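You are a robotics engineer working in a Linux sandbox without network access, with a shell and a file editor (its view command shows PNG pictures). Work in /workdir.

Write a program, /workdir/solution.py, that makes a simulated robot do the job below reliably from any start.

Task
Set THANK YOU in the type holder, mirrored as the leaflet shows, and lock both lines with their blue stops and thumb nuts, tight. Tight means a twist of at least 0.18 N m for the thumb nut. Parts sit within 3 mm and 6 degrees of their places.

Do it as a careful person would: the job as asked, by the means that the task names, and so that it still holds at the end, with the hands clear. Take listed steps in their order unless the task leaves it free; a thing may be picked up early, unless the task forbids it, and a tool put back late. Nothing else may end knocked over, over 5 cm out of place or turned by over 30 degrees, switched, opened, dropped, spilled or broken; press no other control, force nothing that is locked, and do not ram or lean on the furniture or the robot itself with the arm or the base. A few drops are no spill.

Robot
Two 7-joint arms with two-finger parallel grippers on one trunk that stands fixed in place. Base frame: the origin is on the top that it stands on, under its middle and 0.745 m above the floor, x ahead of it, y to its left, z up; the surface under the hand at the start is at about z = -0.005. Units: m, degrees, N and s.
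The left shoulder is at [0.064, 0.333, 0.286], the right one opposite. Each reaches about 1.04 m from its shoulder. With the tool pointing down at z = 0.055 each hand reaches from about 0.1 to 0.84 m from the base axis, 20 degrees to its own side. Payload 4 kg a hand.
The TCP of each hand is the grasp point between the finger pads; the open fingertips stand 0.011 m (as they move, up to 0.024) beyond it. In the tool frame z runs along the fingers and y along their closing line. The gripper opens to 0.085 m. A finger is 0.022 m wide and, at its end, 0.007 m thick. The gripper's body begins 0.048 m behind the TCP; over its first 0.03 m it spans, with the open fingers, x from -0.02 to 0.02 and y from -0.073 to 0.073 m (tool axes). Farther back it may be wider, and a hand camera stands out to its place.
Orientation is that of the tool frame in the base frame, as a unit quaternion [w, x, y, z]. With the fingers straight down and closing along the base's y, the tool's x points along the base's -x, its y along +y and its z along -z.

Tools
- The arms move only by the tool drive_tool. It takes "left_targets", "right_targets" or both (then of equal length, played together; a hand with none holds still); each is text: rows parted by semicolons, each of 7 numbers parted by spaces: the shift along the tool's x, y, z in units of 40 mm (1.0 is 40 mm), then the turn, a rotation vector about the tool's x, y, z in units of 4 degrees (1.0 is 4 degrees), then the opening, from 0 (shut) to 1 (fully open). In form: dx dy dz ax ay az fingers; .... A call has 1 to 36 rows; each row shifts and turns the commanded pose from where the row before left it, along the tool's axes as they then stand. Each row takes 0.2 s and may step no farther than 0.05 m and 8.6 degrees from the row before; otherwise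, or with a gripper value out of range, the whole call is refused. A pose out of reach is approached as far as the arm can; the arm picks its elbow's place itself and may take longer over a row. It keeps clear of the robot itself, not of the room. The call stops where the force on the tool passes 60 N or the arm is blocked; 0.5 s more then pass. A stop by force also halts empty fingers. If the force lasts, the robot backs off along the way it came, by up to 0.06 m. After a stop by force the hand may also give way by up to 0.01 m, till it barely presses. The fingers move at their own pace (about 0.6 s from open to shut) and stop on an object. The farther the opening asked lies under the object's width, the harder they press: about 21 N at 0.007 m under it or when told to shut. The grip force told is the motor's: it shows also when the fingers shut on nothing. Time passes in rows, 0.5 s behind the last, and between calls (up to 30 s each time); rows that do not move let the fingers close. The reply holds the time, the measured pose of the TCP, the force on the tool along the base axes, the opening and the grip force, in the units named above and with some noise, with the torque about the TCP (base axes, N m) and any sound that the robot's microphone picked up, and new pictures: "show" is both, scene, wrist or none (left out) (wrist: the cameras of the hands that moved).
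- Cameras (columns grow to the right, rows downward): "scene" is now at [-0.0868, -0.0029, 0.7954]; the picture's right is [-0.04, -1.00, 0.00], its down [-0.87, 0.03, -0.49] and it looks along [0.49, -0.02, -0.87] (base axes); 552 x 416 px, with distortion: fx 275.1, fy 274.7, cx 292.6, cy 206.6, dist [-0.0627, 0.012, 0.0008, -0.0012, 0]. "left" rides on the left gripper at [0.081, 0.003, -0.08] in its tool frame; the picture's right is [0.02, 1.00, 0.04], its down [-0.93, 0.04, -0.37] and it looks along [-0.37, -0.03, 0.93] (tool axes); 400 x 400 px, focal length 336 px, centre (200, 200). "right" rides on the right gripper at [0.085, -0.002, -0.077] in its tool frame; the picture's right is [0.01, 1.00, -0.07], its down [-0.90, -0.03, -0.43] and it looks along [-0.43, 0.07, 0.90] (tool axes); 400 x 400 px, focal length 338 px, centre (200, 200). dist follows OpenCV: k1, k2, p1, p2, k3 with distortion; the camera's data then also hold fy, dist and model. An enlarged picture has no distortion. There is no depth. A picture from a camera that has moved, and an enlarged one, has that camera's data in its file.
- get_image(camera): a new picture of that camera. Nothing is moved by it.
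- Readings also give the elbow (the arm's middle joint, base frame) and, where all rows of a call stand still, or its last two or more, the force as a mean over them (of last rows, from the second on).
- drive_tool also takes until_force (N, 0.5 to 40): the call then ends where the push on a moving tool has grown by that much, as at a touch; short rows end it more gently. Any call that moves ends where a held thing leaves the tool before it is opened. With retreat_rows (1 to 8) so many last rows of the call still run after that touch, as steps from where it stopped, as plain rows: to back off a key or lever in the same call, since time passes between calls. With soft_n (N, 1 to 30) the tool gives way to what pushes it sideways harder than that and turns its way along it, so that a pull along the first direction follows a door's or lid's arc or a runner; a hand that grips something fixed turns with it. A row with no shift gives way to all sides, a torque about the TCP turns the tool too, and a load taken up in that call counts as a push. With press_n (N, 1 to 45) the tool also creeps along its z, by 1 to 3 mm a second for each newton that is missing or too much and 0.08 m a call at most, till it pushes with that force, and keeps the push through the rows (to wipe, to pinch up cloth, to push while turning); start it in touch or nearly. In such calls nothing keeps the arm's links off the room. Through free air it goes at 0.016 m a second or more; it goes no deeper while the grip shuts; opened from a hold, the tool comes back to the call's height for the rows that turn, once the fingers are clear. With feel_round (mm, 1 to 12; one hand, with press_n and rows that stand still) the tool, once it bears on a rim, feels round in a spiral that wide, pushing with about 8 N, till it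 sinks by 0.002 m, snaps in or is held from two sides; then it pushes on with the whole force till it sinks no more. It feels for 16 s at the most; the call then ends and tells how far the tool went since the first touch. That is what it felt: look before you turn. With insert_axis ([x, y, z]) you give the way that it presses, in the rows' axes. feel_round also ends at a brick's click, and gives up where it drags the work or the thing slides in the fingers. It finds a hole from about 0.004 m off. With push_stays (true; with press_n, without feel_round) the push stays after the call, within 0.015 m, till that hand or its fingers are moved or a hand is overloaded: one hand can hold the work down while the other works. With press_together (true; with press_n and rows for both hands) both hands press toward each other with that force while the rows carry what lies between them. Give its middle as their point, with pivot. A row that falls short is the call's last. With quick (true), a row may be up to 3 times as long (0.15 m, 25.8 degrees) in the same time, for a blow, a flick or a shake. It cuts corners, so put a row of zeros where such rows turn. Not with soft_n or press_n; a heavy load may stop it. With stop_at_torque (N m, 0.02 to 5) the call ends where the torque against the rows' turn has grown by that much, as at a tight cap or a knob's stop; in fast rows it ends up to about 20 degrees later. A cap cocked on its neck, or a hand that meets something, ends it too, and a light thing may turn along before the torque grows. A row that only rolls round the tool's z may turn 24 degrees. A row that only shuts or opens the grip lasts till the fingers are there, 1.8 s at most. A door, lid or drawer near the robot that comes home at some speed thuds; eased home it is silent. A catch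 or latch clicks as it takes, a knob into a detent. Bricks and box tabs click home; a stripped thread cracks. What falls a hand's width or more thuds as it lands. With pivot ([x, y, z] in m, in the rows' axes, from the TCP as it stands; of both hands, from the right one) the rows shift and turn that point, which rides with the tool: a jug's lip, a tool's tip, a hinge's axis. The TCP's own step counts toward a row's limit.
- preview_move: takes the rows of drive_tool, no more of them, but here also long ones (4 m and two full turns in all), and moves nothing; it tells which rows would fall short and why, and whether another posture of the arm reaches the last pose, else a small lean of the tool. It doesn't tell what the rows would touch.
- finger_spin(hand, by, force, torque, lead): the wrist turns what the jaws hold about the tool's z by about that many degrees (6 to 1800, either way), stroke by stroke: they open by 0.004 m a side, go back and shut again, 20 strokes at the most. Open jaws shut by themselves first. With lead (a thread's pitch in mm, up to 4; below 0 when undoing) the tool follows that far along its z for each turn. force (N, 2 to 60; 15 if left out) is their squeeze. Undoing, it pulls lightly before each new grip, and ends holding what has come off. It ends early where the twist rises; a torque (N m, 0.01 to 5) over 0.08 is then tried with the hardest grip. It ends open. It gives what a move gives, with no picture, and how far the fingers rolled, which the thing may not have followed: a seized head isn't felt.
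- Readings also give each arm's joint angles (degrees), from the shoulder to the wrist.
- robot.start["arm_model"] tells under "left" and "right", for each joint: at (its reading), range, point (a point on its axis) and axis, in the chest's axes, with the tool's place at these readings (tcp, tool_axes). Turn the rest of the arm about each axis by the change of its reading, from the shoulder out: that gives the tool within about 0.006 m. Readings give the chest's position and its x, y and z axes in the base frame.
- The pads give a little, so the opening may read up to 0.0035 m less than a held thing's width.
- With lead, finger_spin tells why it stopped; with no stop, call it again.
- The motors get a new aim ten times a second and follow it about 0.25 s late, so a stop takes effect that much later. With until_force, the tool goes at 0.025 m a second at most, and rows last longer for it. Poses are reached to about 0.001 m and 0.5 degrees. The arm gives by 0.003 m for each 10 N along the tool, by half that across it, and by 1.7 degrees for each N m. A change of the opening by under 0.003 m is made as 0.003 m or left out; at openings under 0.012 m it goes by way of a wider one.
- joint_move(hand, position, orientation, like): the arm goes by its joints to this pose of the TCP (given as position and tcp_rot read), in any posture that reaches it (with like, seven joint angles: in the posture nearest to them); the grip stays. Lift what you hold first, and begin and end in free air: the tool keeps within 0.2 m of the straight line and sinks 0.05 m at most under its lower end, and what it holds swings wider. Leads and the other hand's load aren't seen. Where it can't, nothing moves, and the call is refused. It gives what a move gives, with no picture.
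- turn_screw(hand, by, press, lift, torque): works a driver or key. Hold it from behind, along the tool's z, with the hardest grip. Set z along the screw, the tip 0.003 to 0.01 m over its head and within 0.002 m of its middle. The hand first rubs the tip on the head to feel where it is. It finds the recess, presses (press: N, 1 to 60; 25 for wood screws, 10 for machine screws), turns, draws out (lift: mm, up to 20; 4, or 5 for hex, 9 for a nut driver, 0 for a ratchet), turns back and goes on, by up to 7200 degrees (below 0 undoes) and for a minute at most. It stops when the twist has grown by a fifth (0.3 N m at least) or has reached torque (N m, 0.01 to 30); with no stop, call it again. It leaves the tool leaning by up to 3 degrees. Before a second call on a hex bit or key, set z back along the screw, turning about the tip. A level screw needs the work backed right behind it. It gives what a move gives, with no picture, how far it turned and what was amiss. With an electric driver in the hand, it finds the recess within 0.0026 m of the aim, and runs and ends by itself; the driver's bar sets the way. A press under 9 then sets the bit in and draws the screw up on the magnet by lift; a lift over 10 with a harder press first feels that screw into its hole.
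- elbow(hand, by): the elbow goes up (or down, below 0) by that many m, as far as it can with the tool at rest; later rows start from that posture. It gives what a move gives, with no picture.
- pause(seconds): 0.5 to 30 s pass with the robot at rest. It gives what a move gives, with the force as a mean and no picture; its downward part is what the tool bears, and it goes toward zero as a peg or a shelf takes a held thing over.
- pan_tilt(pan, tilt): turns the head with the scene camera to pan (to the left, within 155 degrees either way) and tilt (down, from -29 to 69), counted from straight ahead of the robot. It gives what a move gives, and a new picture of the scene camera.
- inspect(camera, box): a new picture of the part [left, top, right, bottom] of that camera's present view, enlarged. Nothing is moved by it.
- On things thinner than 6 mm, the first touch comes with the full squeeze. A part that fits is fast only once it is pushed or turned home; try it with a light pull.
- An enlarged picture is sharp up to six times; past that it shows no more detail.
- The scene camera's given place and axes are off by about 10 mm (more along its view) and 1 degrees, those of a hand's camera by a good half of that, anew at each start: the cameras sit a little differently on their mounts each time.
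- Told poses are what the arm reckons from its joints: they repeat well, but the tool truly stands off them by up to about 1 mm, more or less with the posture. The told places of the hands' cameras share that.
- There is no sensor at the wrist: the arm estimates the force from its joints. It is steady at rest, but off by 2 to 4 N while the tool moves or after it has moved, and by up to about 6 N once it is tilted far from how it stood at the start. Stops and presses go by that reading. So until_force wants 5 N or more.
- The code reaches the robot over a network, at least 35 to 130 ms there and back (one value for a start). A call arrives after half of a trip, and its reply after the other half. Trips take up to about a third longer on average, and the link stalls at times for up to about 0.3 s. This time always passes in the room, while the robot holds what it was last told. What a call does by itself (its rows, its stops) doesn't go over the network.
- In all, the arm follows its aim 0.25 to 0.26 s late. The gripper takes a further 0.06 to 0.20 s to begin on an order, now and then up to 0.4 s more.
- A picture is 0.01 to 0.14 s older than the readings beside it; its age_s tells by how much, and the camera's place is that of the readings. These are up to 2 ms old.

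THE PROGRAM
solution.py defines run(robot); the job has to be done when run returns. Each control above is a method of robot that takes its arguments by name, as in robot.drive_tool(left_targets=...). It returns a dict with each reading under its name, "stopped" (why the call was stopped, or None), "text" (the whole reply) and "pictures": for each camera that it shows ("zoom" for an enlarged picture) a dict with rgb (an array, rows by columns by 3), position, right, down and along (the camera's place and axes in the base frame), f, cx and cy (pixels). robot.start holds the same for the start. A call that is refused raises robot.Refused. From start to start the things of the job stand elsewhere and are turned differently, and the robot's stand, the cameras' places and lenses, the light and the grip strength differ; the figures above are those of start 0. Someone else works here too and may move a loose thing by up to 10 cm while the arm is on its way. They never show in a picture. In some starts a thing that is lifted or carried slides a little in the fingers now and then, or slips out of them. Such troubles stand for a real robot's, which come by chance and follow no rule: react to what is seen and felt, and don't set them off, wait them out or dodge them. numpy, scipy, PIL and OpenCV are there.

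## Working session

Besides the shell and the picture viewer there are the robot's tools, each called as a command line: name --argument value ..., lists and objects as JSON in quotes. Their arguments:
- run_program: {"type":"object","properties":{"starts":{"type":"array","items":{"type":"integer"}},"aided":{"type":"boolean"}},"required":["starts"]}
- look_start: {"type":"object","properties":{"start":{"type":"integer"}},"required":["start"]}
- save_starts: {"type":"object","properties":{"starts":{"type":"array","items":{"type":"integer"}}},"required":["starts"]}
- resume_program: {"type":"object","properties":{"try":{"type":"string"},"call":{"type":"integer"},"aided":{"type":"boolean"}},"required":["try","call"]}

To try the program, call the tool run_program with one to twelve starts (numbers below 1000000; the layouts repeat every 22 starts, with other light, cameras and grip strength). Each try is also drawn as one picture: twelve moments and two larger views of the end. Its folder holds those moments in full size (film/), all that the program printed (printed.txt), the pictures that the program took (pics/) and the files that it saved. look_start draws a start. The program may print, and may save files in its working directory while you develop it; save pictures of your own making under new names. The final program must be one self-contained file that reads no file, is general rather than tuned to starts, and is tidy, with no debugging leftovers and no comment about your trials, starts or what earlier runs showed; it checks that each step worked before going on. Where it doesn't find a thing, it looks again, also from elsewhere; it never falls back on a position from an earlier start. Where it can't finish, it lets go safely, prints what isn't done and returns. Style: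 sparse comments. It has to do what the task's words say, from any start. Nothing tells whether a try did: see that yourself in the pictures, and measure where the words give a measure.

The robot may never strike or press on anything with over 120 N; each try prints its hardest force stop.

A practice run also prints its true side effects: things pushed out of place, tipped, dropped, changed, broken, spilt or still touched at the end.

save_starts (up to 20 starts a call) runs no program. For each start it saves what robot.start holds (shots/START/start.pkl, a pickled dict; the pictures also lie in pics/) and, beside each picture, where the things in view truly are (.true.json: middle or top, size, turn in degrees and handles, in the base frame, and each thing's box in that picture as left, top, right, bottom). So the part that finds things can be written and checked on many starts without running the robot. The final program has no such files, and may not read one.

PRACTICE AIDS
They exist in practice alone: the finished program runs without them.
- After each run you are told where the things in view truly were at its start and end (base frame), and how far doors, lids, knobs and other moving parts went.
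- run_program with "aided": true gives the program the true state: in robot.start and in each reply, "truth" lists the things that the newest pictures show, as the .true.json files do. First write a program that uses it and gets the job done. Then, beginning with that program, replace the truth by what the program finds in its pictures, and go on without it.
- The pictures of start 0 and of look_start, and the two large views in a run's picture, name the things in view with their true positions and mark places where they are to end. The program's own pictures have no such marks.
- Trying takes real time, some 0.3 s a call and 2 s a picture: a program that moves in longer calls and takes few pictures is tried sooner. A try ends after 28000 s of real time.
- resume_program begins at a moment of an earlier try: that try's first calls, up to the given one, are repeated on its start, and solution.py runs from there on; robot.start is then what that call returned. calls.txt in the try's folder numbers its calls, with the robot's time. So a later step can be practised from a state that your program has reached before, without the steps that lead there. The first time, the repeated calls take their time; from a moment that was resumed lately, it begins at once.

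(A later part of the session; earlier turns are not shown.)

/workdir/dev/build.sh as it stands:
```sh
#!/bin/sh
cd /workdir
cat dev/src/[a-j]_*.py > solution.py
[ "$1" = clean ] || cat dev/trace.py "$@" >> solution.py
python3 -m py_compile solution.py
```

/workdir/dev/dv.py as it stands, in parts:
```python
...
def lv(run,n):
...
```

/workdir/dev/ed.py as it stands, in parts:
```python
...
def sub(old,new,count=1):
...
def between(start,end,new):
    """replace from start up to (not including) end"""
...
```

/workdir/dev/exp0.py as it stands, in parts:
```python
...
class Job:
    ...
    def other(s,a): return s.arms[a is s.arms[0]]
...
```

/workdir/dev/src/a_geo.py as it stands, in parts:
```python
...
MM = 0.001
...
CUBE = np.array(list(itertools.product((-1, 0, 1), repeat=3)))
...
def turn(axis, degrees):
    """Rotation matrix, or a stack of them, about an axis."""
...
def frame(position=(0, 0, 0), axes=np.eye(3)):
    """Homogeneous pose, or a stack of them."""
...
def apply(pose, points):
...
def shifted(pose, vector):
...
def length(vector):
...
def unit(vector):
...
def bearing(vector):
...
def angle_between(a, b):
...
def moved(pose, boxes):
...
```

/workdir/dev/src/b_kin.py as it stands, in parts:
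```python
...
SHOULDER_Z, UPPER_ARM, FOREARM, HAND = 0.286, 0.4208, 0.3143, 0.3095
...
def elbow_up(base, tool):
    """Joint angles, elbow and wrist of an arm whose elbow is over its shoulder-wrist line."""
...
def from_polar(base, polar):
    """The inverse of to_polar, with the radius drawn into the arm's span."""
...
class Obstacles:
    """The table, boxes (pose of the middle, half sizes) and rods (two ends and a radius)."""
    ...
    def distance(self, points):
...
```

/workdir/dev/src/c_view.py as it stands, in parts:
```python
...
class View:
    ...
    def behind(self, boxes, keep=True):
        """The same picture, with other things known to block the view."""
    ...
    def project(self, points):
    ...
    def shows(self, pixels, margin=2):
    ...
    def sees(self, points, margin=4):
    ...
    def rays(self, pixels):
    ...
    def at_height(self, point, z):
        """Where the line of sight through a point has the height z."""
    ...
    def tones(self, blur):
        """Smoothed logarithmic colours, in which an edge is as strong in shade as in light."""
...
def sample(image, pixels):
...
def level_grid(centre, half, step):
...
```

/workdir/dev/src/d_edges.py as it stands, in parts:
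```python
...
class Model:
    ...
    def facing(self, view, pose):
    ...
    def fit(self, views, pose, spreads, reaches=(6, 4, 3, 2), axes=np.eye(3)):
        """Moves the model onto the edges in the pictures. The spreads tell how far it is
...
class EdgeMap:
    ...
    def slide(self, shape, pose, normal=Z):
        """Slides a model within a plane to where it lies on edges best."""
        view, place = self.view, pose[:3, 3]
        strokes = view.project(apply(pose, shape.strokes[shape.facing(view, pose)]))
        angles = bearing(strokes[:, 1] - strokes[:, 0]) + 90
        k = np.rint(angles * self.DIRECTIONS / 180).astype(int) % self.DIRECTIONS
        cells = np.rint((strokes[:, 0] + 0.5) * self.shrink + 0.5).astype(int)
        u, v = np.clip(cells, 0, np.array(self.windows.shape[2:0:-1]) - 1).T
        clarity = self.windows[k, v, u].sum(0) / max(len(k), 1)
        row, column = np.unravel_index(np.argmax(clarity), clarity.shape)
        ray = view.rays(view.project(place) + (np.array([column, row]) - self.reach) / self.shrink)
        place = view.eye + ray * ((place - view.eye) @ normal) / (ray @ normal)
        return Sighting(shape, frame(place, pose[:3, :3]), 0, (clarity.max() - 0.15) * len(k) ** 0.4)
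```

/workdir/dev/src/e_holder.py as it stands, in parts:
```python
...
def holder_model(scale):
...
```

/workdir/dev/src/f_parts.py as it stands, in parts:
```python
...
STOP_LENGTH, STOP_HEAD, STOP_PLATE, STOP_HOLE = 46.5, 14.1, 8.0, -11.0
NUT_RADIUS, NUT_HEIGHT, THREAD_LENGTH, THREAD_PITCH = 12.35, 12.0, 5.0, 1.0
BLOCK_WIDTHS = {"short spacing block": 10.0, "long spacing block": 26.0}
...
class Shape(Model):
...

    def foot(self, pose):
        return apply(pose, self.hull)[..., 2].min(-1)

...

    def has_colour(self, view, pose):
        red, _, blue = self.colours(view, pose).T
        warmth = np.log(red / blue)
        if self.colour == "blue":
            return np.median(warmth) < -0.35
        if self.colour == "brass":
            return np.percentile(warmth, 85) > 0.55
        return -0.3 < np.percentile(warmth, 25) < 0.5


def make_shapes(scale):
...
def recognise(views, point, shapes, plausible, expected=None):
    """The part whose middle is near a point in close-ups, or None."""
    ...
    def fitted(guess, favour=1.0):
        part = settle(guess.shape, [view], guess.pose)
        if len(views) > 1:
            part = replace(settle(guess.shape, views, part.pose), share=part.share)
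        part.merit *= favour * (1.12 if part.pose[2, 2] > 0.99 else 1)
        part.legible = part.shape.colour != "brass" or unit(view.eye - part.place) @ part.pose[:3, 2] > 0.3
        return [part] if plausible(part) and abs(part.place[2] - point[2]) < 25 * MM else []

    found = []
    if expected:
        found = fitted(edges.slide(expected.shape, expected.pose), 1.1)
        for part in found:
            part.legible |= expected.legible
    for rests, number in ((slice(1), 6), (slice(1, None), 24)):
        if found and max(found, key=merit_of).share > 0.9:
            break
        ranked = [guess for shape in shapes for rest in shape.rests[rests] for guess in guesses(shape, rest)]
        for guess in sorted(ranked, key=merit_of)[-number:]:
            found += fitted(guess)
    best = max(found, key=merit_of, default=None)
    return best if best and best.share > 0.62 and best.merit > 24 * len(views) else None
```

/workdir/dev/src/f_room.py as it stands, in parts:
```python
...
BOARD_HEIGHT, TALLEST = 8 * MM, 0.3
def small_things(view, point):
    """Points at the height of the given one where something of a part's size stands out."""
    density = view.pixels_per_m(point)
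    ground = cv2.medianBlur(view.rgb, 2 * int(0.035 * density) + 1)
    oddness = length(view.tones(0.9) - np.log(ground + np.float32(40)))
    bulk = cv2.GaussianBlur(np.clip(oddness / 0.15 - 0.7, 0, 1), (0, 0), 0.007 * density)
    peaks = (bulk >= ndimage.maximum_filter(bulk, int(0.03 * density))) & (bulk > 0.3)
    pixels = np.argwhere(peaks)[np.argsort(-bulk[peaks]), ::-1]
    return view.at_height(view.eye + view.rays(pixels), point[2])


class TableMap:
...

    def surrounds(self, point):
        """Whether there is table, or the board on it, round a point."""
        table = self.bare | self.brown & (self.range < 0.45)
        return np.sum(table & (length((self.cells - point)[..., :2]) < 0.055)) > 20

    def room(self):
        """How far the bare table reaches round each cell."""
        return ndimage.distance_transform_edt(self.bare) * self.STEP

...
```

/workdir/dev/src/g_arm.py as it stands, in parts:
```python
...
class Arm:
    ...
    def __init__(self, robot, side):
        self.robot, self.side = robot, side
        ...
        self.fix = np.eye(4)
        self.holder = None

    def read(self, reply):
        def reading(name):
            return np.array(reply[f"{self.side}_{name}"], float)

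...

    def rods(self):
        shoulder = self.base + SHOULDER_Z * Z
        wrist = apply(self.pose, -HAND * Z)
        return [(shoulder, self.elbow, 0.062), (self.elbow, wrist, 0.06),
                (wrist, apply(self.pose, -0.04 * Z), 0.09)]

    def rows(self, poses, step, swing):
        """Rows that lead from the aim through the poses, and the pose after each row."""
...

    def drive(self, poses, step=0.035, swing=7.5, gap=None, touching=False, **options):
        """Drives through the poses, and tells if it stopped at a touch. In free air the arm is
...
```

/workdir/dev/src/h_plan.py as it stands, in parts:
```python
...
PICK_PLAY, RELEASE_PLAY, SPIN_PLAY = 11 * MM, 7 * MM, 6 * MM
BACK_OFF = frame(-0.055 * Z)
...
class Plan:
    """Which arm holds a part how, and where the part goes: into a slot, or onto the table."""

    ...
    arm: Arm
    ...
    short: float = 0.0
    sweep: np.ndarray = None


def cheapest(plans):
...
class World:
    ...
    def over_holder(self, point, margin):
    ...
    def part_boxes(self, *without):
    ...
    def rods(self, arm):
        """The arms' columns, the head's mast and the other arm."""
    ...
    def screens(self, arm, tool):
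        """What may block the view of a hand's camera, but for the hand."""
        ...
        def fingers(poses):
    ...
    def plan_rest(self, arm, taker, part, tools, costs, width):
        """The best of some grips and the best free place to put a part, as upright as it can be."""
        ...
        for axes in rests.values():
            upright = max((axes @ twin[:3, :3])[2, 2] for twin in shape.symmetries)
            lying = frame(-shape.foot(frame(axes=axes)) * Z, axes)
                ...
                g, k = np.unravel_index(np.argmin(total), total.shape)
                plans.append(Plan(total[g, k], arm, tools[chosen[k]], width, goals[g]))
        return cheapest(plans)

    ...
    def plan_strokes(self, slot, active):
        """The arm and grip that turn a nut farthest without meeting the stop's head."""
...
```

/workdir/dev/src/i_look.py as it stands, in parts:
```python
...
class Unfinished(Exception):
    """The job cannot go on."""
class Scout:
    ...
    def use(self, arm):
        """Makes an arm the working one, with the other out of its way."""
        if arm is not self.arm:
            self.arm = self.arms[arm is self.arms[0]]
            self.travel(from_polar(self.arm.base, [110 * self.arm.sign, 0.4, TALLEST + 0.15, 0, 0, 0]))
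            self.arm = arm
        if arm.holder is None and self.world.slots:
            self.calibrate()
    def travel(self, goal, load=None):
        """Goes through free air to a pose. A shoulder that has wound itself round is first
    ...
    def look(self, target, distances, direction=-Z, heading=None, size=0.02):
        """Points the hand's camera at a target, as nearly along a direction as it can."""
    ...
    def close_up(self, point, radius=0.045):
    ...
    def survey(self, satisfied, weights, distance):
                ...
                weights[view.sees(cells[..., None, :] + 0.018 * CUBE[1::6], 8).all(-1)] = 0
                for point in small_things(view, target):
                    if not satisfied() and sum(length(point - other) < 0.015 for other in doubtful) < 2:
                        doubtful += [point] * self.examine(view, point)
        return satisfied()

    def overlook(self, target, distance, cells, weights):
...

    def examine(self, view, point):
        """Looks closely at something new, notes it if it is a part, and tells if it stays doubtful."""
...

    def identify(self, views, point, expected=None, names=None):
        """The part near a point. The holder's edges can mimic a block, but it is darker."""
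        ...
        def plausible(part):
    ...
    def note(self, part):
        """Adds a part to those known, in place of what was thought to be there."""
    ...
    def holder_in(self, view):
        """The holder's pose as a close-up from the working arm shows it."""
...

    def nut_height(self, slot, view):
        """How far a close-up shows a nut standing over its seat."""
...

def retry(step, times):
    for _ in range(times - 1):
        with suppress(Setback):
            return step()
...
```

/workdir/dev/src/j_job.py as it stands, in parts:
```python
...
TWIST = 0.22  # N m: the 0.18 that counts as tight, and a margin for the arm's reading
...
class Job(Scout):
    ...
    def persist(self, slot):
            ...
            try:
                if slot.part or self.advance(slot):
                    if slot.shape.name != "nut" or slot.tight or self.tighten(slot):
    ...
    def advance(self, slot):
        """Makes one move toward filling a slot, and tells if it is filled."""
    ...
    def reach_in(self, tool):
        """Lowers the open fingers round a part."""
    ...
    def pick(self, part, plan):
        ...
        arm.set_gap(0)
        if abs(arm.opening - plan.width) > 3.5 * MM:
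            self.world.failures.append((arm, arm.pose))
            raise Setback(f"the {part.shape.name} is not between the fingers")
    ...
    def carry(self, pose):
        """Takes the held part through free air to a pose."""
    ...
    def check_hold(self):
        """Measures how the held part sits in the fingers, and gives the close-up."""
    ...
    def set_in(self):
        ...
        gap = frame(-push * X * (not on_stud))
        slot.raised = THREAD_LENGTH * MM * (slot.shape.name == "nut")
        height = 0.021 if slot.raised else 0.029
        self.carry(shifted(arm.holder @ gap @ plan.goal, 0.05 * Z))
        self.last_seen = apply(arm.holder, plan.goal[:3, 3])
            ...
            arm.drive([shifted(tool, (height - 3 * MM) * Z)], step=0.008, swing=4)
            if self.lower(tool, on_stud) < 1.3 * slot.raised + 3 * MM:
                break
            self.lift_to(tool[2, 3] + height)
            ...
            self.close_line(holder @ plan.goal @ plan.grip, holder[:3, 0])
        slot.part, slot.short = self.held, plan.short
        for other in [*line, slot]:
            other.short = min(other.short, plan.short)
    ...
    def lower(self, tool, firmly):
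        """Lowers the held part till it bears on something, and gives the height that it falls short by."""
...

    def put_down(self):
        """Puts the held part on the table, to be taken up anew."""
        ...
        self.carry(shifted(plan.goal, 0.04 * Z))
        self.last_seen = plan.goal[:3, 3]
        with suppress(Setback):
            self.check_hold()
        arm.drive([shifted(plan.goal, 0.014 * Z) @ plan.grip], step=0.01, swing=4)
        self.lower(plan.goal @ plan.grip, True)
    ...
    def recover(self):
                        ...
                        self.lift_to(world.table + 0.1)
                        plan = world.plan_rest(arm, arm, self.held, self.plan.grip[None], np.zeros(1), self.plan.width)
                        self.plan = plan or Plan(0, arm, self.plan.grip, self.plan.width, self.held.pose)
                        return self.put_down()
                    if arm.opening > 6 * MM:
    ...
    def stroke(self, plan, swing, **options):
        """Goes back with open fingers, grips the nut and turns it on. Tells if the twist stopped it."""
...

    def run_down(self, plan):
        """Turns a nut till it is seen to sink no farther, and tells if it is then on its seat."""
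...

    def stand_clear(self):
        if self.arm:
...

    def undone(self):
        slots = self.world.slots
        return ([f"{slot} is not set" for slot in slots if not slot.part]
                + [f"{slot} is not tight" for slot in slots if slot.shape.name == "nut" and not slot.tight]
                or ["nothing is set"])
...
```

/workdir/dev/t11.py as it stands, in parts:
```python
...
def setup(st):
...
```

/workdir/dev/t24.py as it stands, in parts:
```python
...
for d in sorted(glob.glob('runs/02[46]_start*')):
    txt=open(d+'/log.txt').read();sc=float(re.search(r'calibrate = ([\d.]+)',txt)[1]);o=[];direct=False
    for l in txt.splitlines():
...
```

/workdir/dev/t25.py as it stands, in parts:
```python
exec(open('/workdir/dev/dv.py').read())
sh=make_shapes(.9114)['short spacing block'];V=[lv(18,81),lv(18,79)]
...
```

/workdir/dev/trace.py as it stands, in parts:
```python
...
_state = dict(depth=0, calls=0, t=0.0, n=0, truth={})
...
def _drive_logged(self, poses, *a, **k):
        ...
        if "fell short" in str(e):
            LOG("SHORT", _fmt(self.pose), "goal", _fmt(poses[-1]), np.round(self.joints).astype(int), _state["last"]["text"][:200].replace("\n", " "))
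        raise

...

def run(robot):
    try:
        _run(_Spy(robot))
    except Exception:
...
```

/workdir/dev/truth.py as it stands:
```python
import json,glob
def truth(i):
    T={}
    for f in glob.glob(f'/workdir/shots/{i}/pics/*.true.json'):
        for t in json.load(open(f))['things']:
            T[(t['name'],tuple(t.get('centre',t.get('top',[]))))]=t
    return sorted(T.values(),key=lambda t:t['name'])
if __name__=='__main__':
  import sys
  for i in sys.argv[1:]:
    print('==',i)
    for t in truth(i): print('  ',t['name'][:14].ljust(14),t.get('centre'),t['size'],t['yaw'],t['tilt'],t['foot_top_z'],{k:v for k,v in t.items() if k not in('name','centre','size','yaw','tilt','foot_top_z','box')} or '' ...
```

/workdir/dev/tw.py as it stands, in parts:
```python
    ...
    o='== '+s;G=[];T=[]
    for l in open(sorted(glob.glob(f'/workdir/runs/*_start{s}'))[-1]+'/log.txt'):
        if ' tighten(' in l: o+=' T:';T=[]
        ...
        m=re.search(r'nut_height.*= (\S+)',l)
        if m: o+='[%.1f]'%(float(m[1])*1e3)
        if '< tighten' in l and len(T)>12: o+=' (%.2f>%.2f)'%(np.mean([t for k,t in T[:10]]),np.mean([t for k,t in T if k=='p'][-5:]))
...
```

View /workdir/dev/a.png

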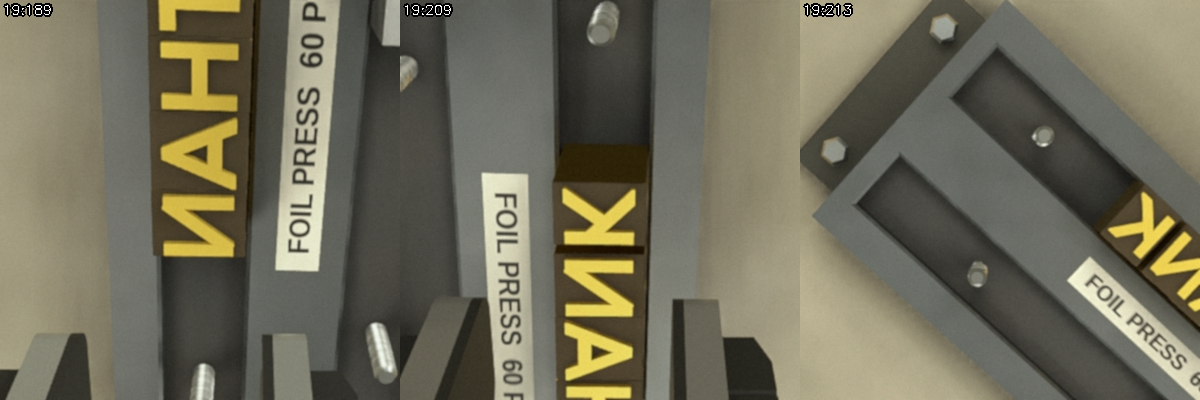

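```bash
cd /workdir && cat > dev/e.py <<'EOF'
from ed import *
# 1 parking
sub("""        self.holder = None

    def read(self""","""        self.holder = None
        self.park = from_polar(self.base, [110 * self.sign, 0.4, TALLEST + 0.15, 0, 0, 0])
        self.working = False

    def read(self""")
between("    def rods(self):\n        shoulder","    def rows(",'''    def rods(self):
        """Where this arm is in the other's way. The working arm is parked before the other moves."""
        tool, elbow = (self.park, elbow_up(self.base, self.park)[1]) if self.working else (self.pose, self.elbow)
        shoulder, wrist = self.base + SHOULDER_Z * Z, apply(tool, -HAND * Z)
        return [(shoulder, elbow, 0.062), (elbow, wrist, 0.06), (wrist, apply(tool, -0.04 * Z), 0.09)]

''')
sub("""        if arm is not self.arm:
            self.arm = self.arms[arm is self.arms[0]]
            self.travel(from_polar(self.arm.base, [110 * self.arm.sign, 0.4, TALLEST + 0.15, 0, 0, 0]))
            self.arm = arm
""","""        if not arm.working:
            self.arm = other = self.arms[arm is self.arms[0]]
            self.travel(other.park)
            self.arm, arm.working, other.working = arm, True, False
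""")
# 2 proposals
sub('''    """Points at the height of the given one where something of a part's size stands out."""
''','''    """Points in plain view, as high as the given one, where something of a part's size stands out."""
''')
sub("""    bulk = cv2.GaussianBlur(np.clip(oddness / 0.15 - 0.7, 0, 1), (0, 0), 0.007 * density)
""","""    coarse = np.stack(np.meshgrid(np.arange(1, view.width, 3), np.arange(1, view.height, 3)), -1)
    seen = view.sees(view.at_height(view.eye + view.rays(coarse), point[2] - 0.012), 0)
    seen = cv2.resize(cv2.erode(seen.astype(np.float32), np.ones((2, 2))), (view.width, view.height))
    bulk = cv2.GaussianBlur(seen * np.clip(oddness / 0.15 - 0.7, 0, 1), (0, 0), 0.007 * density)
""")
sub("int(0.03 * density))) & (bulk > 0.3)","int(0.03 * density))) & (bulk > 0.28)")
sub("""                for point in small_things(view, target):
                    if not satisfied() and sum(length(point - other) < 0.015 for other in doubtful) < 2:
                        doubtful += [point] * self.examine(view, point)
        return satisfied()
""",'''                for point in self.new_things(view, target):
                    if not satisfied() and sum(length(point - other) < 0.015 for other in doubtful) < 3:
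                        doubtful += [point] * (not self.examine(point))
        return satisfied()

    def new_things(self, view, target):
        """Where a picture shows something unknown. Known things are masked in a second pass, to part it from them."""
        world, points = self.world, []
        for masked in (False, True):
            known = world.part_boxes() + moved(world.holder, world.holder_model.boxes)
            for point in small_things(view.behind(known * masked), target):
                sight = view.at_height(point, point[2] + np.array([[-6], [0], [8]]) * MM)
                if (view.sees(point + 6 * MM * CUBE[1::6]).all() and length(point - world.holder[:3, 3]) < 0.7
                        and Obstacles(-1, world.part_boxes()).distance(sight).min() > 5 * MM
                        and not world.over_holder(point, -0.012)
                        and all(length(point - other) > 0.01 for other in points)):
                    points.append(point)
                    yield point
''')
between("    def examine(self","    def identify(self",'''    def examine(self, point):
        """Looks closely at something new, and notes it if it is a part and no thing beyond the table's edge."""
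        part = self.identify([self.close_up(point)], point)
        return part and (part.share > 0.88 or self.world.map.surrounds(part.place)) and self.note(part)

''')
between("    def surrounds(self","    def room(self",'''    def surrounds(self, point):
        """Whether bare table has been seen on all sides of a point."""
        ways = (self.cells - point)[ndimage.binary_opening(self.bare, np.ones((2, 2)))]
        sides = np.sort(bearing(ways[length(ways) < 0.14]))
        return len(sides) > 20 and np.diff(sides, append=sides[0] + 360).max() < 170

''')
# 4 plainness
sub("""    def has_colour(self, view, pose):
""",'''    def is_plain(self, view, pose):
        """Whether the face that shows best is free of print."""
        toward = (view.eye - pose[:3, 3]) @ pose[:3, :3]
        axis = np.argmax(abs(toward) / self.half)
        face = apply(pose, np.roll(level_grid(np.sign(toward[axis]) * Z, 0.7, 0.1), axis + 1, -1) * self.half)
        tone = sample(view.tones(0.9), view.project(face)).mean(-1)
        return np.mean(abs(tone - ndimage.median_filter(tone, 7)) * view.sees(face)) < 0.035

    def has_colour(self, view, pose):
''')
sub("""        return [part] if plausible(part) and abs(part.place[2] - point[2]) < 25 * MM else []
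""","""        if part.shape.name in BLOCK_WIDTHS and not (part.share > 0.72 and part.shape.is_plain(view, part.pose)):
            return []
        in_sight = view.shows(view.project(part.place), 20) and abs(part.place[2] - point[2]) < 25 * MM
        return [part] if in_sight and plausible(part) else []
""")
sub("""        found = fitted(edges.slide(expected.shape, expected.pose), 1.1)
""","""        found = fitted(expected, 1.1) + fitted(edges.slide(expected.shape, expected.pose), 1.1)
""")
sub("""        if found and max(found, key=merit_of).share > 0.9:
            break
""","""        best = max(found, key=merit_of, default=None)
        if best and best.share > 0.9 and (best.shape.name not in BLOCK_WIDTHS or abs(best.pose[2, 2]) > 0.99):
            break
""")
sub("""        strokes = view.project(apply(pose, shape.strokes[shape.facing(view, pose)]))
""","""        strokes = apply(pose, shape.strokes[shape.facing(view, pose)])
        weights = 1 + (strokes[:, 0, 2] > place[2] + 2.5 * MM).astype(np.float32)  # upper edges show best
        strokes = view.project(strokes)
""")
sub("clarity = self.windows[k, v, u].sum(0) / max(len(k), 1)","clarity = np.tensordot(weights, self.windows[k, v, u], 1) / max(weights.sum(), 1)")
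sub("part.merit *= favour * (1.12 if part.pose[2, 2] > 0.99 else 1)","part.merit *= favour * (1.12 if part.shape.uprightness(part.pose) > 0.99 else 1)")
sub("abs(best.pose[2, 2]) > 0.99):","best.shape.uprightness(best.pose) > 0.99):")
sub("""    def foot(self, pose):""","""    def uprightness(self, pose):
        return np.max(self.symmetries[:, :3, 2] @ pose[2, :3])

    def foot(self, pose):""")
sub("upright = max((axes @ twin[:3, :3])[2, 2] for twin in shape.symmetries)","upright = shape.uprightness(axes)")
# 6 put_down
sub("""    sweep: np.ndarray = None
""","""    sweep: np.ndarray = None
    taker: Arm = None
""")
sub("plans.append(Plan(total[g, k], arm, tools[chosen[k]], width, goals[g]))","plans.append(Plan(total[g, k], arm, tools[chosen[k]], width, goals[g], taker=taker))")
sub("""        self.last_seen = plan.goal[:3, 3]
        with suppress(Setback):
            self.check_hold()
""","""        planned = plan.grip
        with suppress(Setback):
            self.check_hold()
        if angle_between(planned, plan.grip) > 6:
            self.choose_rest()
            self.carry(shifted(plan.goal, 0.04 * Z))
        self.last_seen = plan.goal[:3, 3]
""")
sub("""    def put_down(self):""",'''    def choose_rest(self):
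        """Finds a place on the table for the held part, as it now sits in the fingers."""
        arm, plan = self.arm, self.plan
        rest = self.world.plan_rest(arm, plan.taker or arm, self.held, plan.grip[None], np.zeros(1), plan.width)
        plan.goal = rest.goal if rest else self.held.pose

    def put_down(self):''')
sub("""                        plan = world.plan_rest(arm, arm, self.held, self.plan.grip[None], np.zeros(1), self.plan.width)
                        self.plan = plan or Plan(0, arm, self.plan.grip, self.plan.width, self.held.pose)
""","""                        self.choose_rest()
""")
# 7
sub("""        if abs(arm.opening - plan.width) > 3.5 * MM:
            self.world.failures""","""        if abs(arm.opening - plan.width) > (1.5 if plan.slot and part.shape.name != "nut" else 3.5) * MM:
            self.world.failures""")
# 8
sub("""        slot.raised = THREAD_LENGTH * MM * (slot.shape.name == "nut")
        height = 0.021 if slot.raised else 0.029
""","""        thread = LONGEST_THREAD * MM * (slot.shape.name == "nut")
        height = 0.021 if thread else 0.029
""")
sub("""            if self.lower(tool, on_stud) < 1.3 * slot.raised + 3 * MM:
""","""            raised = self.lower(tool, on_stud)
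            if raised < max(thread, 3 * MM):
""")
sub("        slot.part, slot.short = self.held, plan.short\n","        slot.part, slot.short, slot.raised = self.held, plan.short, np.clip(raised - MM, 0, thread)\n")
sub("NUT_RADIUS, NUT_HEIGHT, THREAD_LENGTH, THREAD_PITCH = 12.35, 12.0, 5.0, 1.0","NUT_RADIUS, NUT_HEIGHT, LONGEST_THREAD, THREAD_PITCH = 12.35, 12.0, 9.6, 1.0")
between("    def run_down(self","    def stand_clear(",'''    def work_nut(self, plan):
        """Turns a nut down as far as it stands over its seat. On the seat it is wrung as far as the
        fingers can, and this tells if it twice bore the twist."""
        arm, slot, bore = self.arm, plan.slot, False
        arm.gap = plan.width + SPIN_PLAY
        self.travel(arm.holder @ slot.pose @ plan.grip @ frame(-0.03 * Z))
        plan.goal = self.holder_in(self.close_up(slot.part.place).behind(self.world.part_boxes())) @ slot.pose
        self.reach_in(plan.goal @ plan.grip)
        turns, swing = slot.raised / (THREAD_PITCH * MM), 8.4
        if slot.raised < 1.5 * MM:
            stalls = (self.stroke(plan, 4.2, stop_at_torque=TWIST) for _ in range(10))
            bore = any(stalls) and any(stalls)
            turns, swing = 0.7, 4.2
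        for _ in range(int(np.ceil(360 * turns / np.ptp(plan.sweep)))):
            self.stroke(plan, swing)
        arm.drive([arm.aim @ BACK_OFF], step=0.012)
        return bore

    def tighten(self, slot):
        """Works a nut till it has borne the twist and is seen to have sunk no farther."""
        plan = self.world.plan_strokes(slot, self.arm)
        if not plan:
            raise Unfinished(f"no hand can turn {slot}")
        self.use(plan.arm)
        bore = False
        for _ in range(6):
            height = self.nut_height(slot)
            if height is None:
                slot.part = None
                return False
            if bore and abs(height - slot.raised) < 0.3 * THREAD_PITCH * MM:
                slot.tight = True
                return True
            slot.raised = height
            bore = self.work_nut(plan)
        return False

''')
between("    def nut_height(self","\n\ndef retry(",'''    def nut_height(self, slot):
        """How far a nut stands over its seat, seen from aside; None if it is not on its stud."""
        world, place = self.world, slot.part.place
        for side in (X, -Y, Y, X - Y, X + Y):
            if self.look(place, [0.2, 0.24, 0.28], world.holder[:3, :3] @ (0.8 * unit(side) - Z)):
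                view = self.close_up(place)
                seat = self.holder_in(view.behind(world.part_boxes())) @ slot.pose
                views = [view.behind(world.part_boxes(slot.part))]
                found = max((slot.shape.fit(views, shifted(seat, rise * MM * Z), [1, 1, 1, 0, 0, 0])
                             for rise in np.arange(-1, LONGEST_THREAD, 0.7)), key=merit_of)
                ahead = seat[:3, 3] - view.eye
                ray = (found.place - view.eye) @ turn(Z, bearing(ahead))
                _, aside, height = ray * length(ahead[:2]) / ray[0] - ahead[2] * Z
                if found.share > 0.55 and abs(aside) < 2 * MM and unit(ahead)[2] > -0.96:
                    return height
        return None
''')
between("    def undone(self):","\n\ndef run(",'''    def undone(self):
        return [f"{slot} is not {'tight' if slot.part else 'set'}" for slot in self.world.slots
                if not slot.part or slot.shape.name == "nut" and not slot.tight] or ["nothing is set"]
''')
s=open('/workdir/dev/trace.py').read()
s=s.replace("""np.round(self.joints).astype(int), _state["last"]["text"][:200].replace("\\n", " "))""","np.round(self.joints).astype(int))")
open('/workdir/dev/trace.py','w').write(s)
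s=open('/workdir/dev/tw.py').read()
s=s.replace("o+='[%.1f]'%(float(m[1])*1e3)","o+='[None]' if m[1]=='None' else '[%.1f]'%(float(m[1])*1e3)")
open('/workdir/dev/tw.py','w').write(s)
EOF
python3 dev/e.py && dev/build.sh && cat > dev/t26.py <<'EOF'
exec(open('/workdir/dev/dv.py').read())
import re
def one(d):
    txt=open(d+'/log.txt').read();sc=float(re.search(r'calibrate = ([\d.]+)',txt)[1]);shapes=make_shapes(sc);o=[];n=0
    for l in txt.splitlines():
        if 'advance(' in l: break
        m=re.search(r'identify\(\[view(\d+)\], \[([^\]]*)\]\) = (?:None|<(\w+[a-z ]*) \[([^\]]*)\] yaw\S+ tilt(\d+) s(\S+) m(\d+))',l)
        if not m: continue
        v=lv(d,int(m[1]));f=recognise([v],np.array(m[2].split(),float),list(shapes.values()),lambda q:q.shape.has_colour(v,q.pose));n+=1
        new=f and (f.shape.name,round(np.degrees(np.arccos(np.clip(f.pose[2,2],-1,1)))/45));old=m[3] and (m[3],round(int(m[5])/45))
        if new!=old: o.append(f"{m[1]}: {old and old[0][:5]}{old and old[1]} {m[6]} -> {new and new[0][:5]}{new and new[1]} {f and round(f.share,2)}".replace('NoneNone None','-'))
    return d[9:],n,o
from multiprocessing import Pool
for r in Pool(2).imap(one,sorted(glob.glob('runs/026_start*'))): print(*r)
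EOF
time OMP_NUM_THREADS=1 python3 dev/t26.py
```

```text
start1 38 []
start11 57 ['54: long 0 0.75 -> -']
start15 19 ['35: short2 0.63 -> -']
start16 23 []
start18 27 ['42: - -> nut0 0.76']
start19 19 []
start2 18 ['34: K2 0.92 -> H2 0.88']
start20 22 []
start4 28 ['53: long 0 0.80 -> -']
start5 22 []
start7 29 []
start9 24 ['51: short2 0.63 -> -', '64: long 2 0.77 -> -']
real	2m10.588s
user	4m8.493s
sys	0m0.538s
```

```bash
cd /workdir && cat > dev/t27.py <<'EOF'
exec(open('/workdir/dev/t11.py').read().split("def sim")[0])
J,w,H=setup(11);w.holder=frame([.2899,-.4553,.0115],turn(Z,-50.7));w.parts=[p for p in w.parts if 'short' not in p.shape.name];P=np.array([.026,-.264,.006])
for n in (35,53,75,90,95,121,130):
    v=lv('runs/026_start11',n);v=v.behind(w.screens(w.arms[1],v.tool));pts=list(J.new_things(v,P))
    print(n,v.sees(P),len(pts),min([length(p-P) for p in pts] or [0]).__round__(3),min([length(p-P) for p in small_things(v,P)]).round(3))
EOF
python3 dev/t27.py
```

```text
35 False 15 0.111 0.114
53 True 6 0.008 0.008
75 True 5 0.01 0.01
90 True 1 0.007 0.007
95 False 8 0.076 0.076
121 False 8 0.077 0.015
130 True 4 0.01 0.01
```

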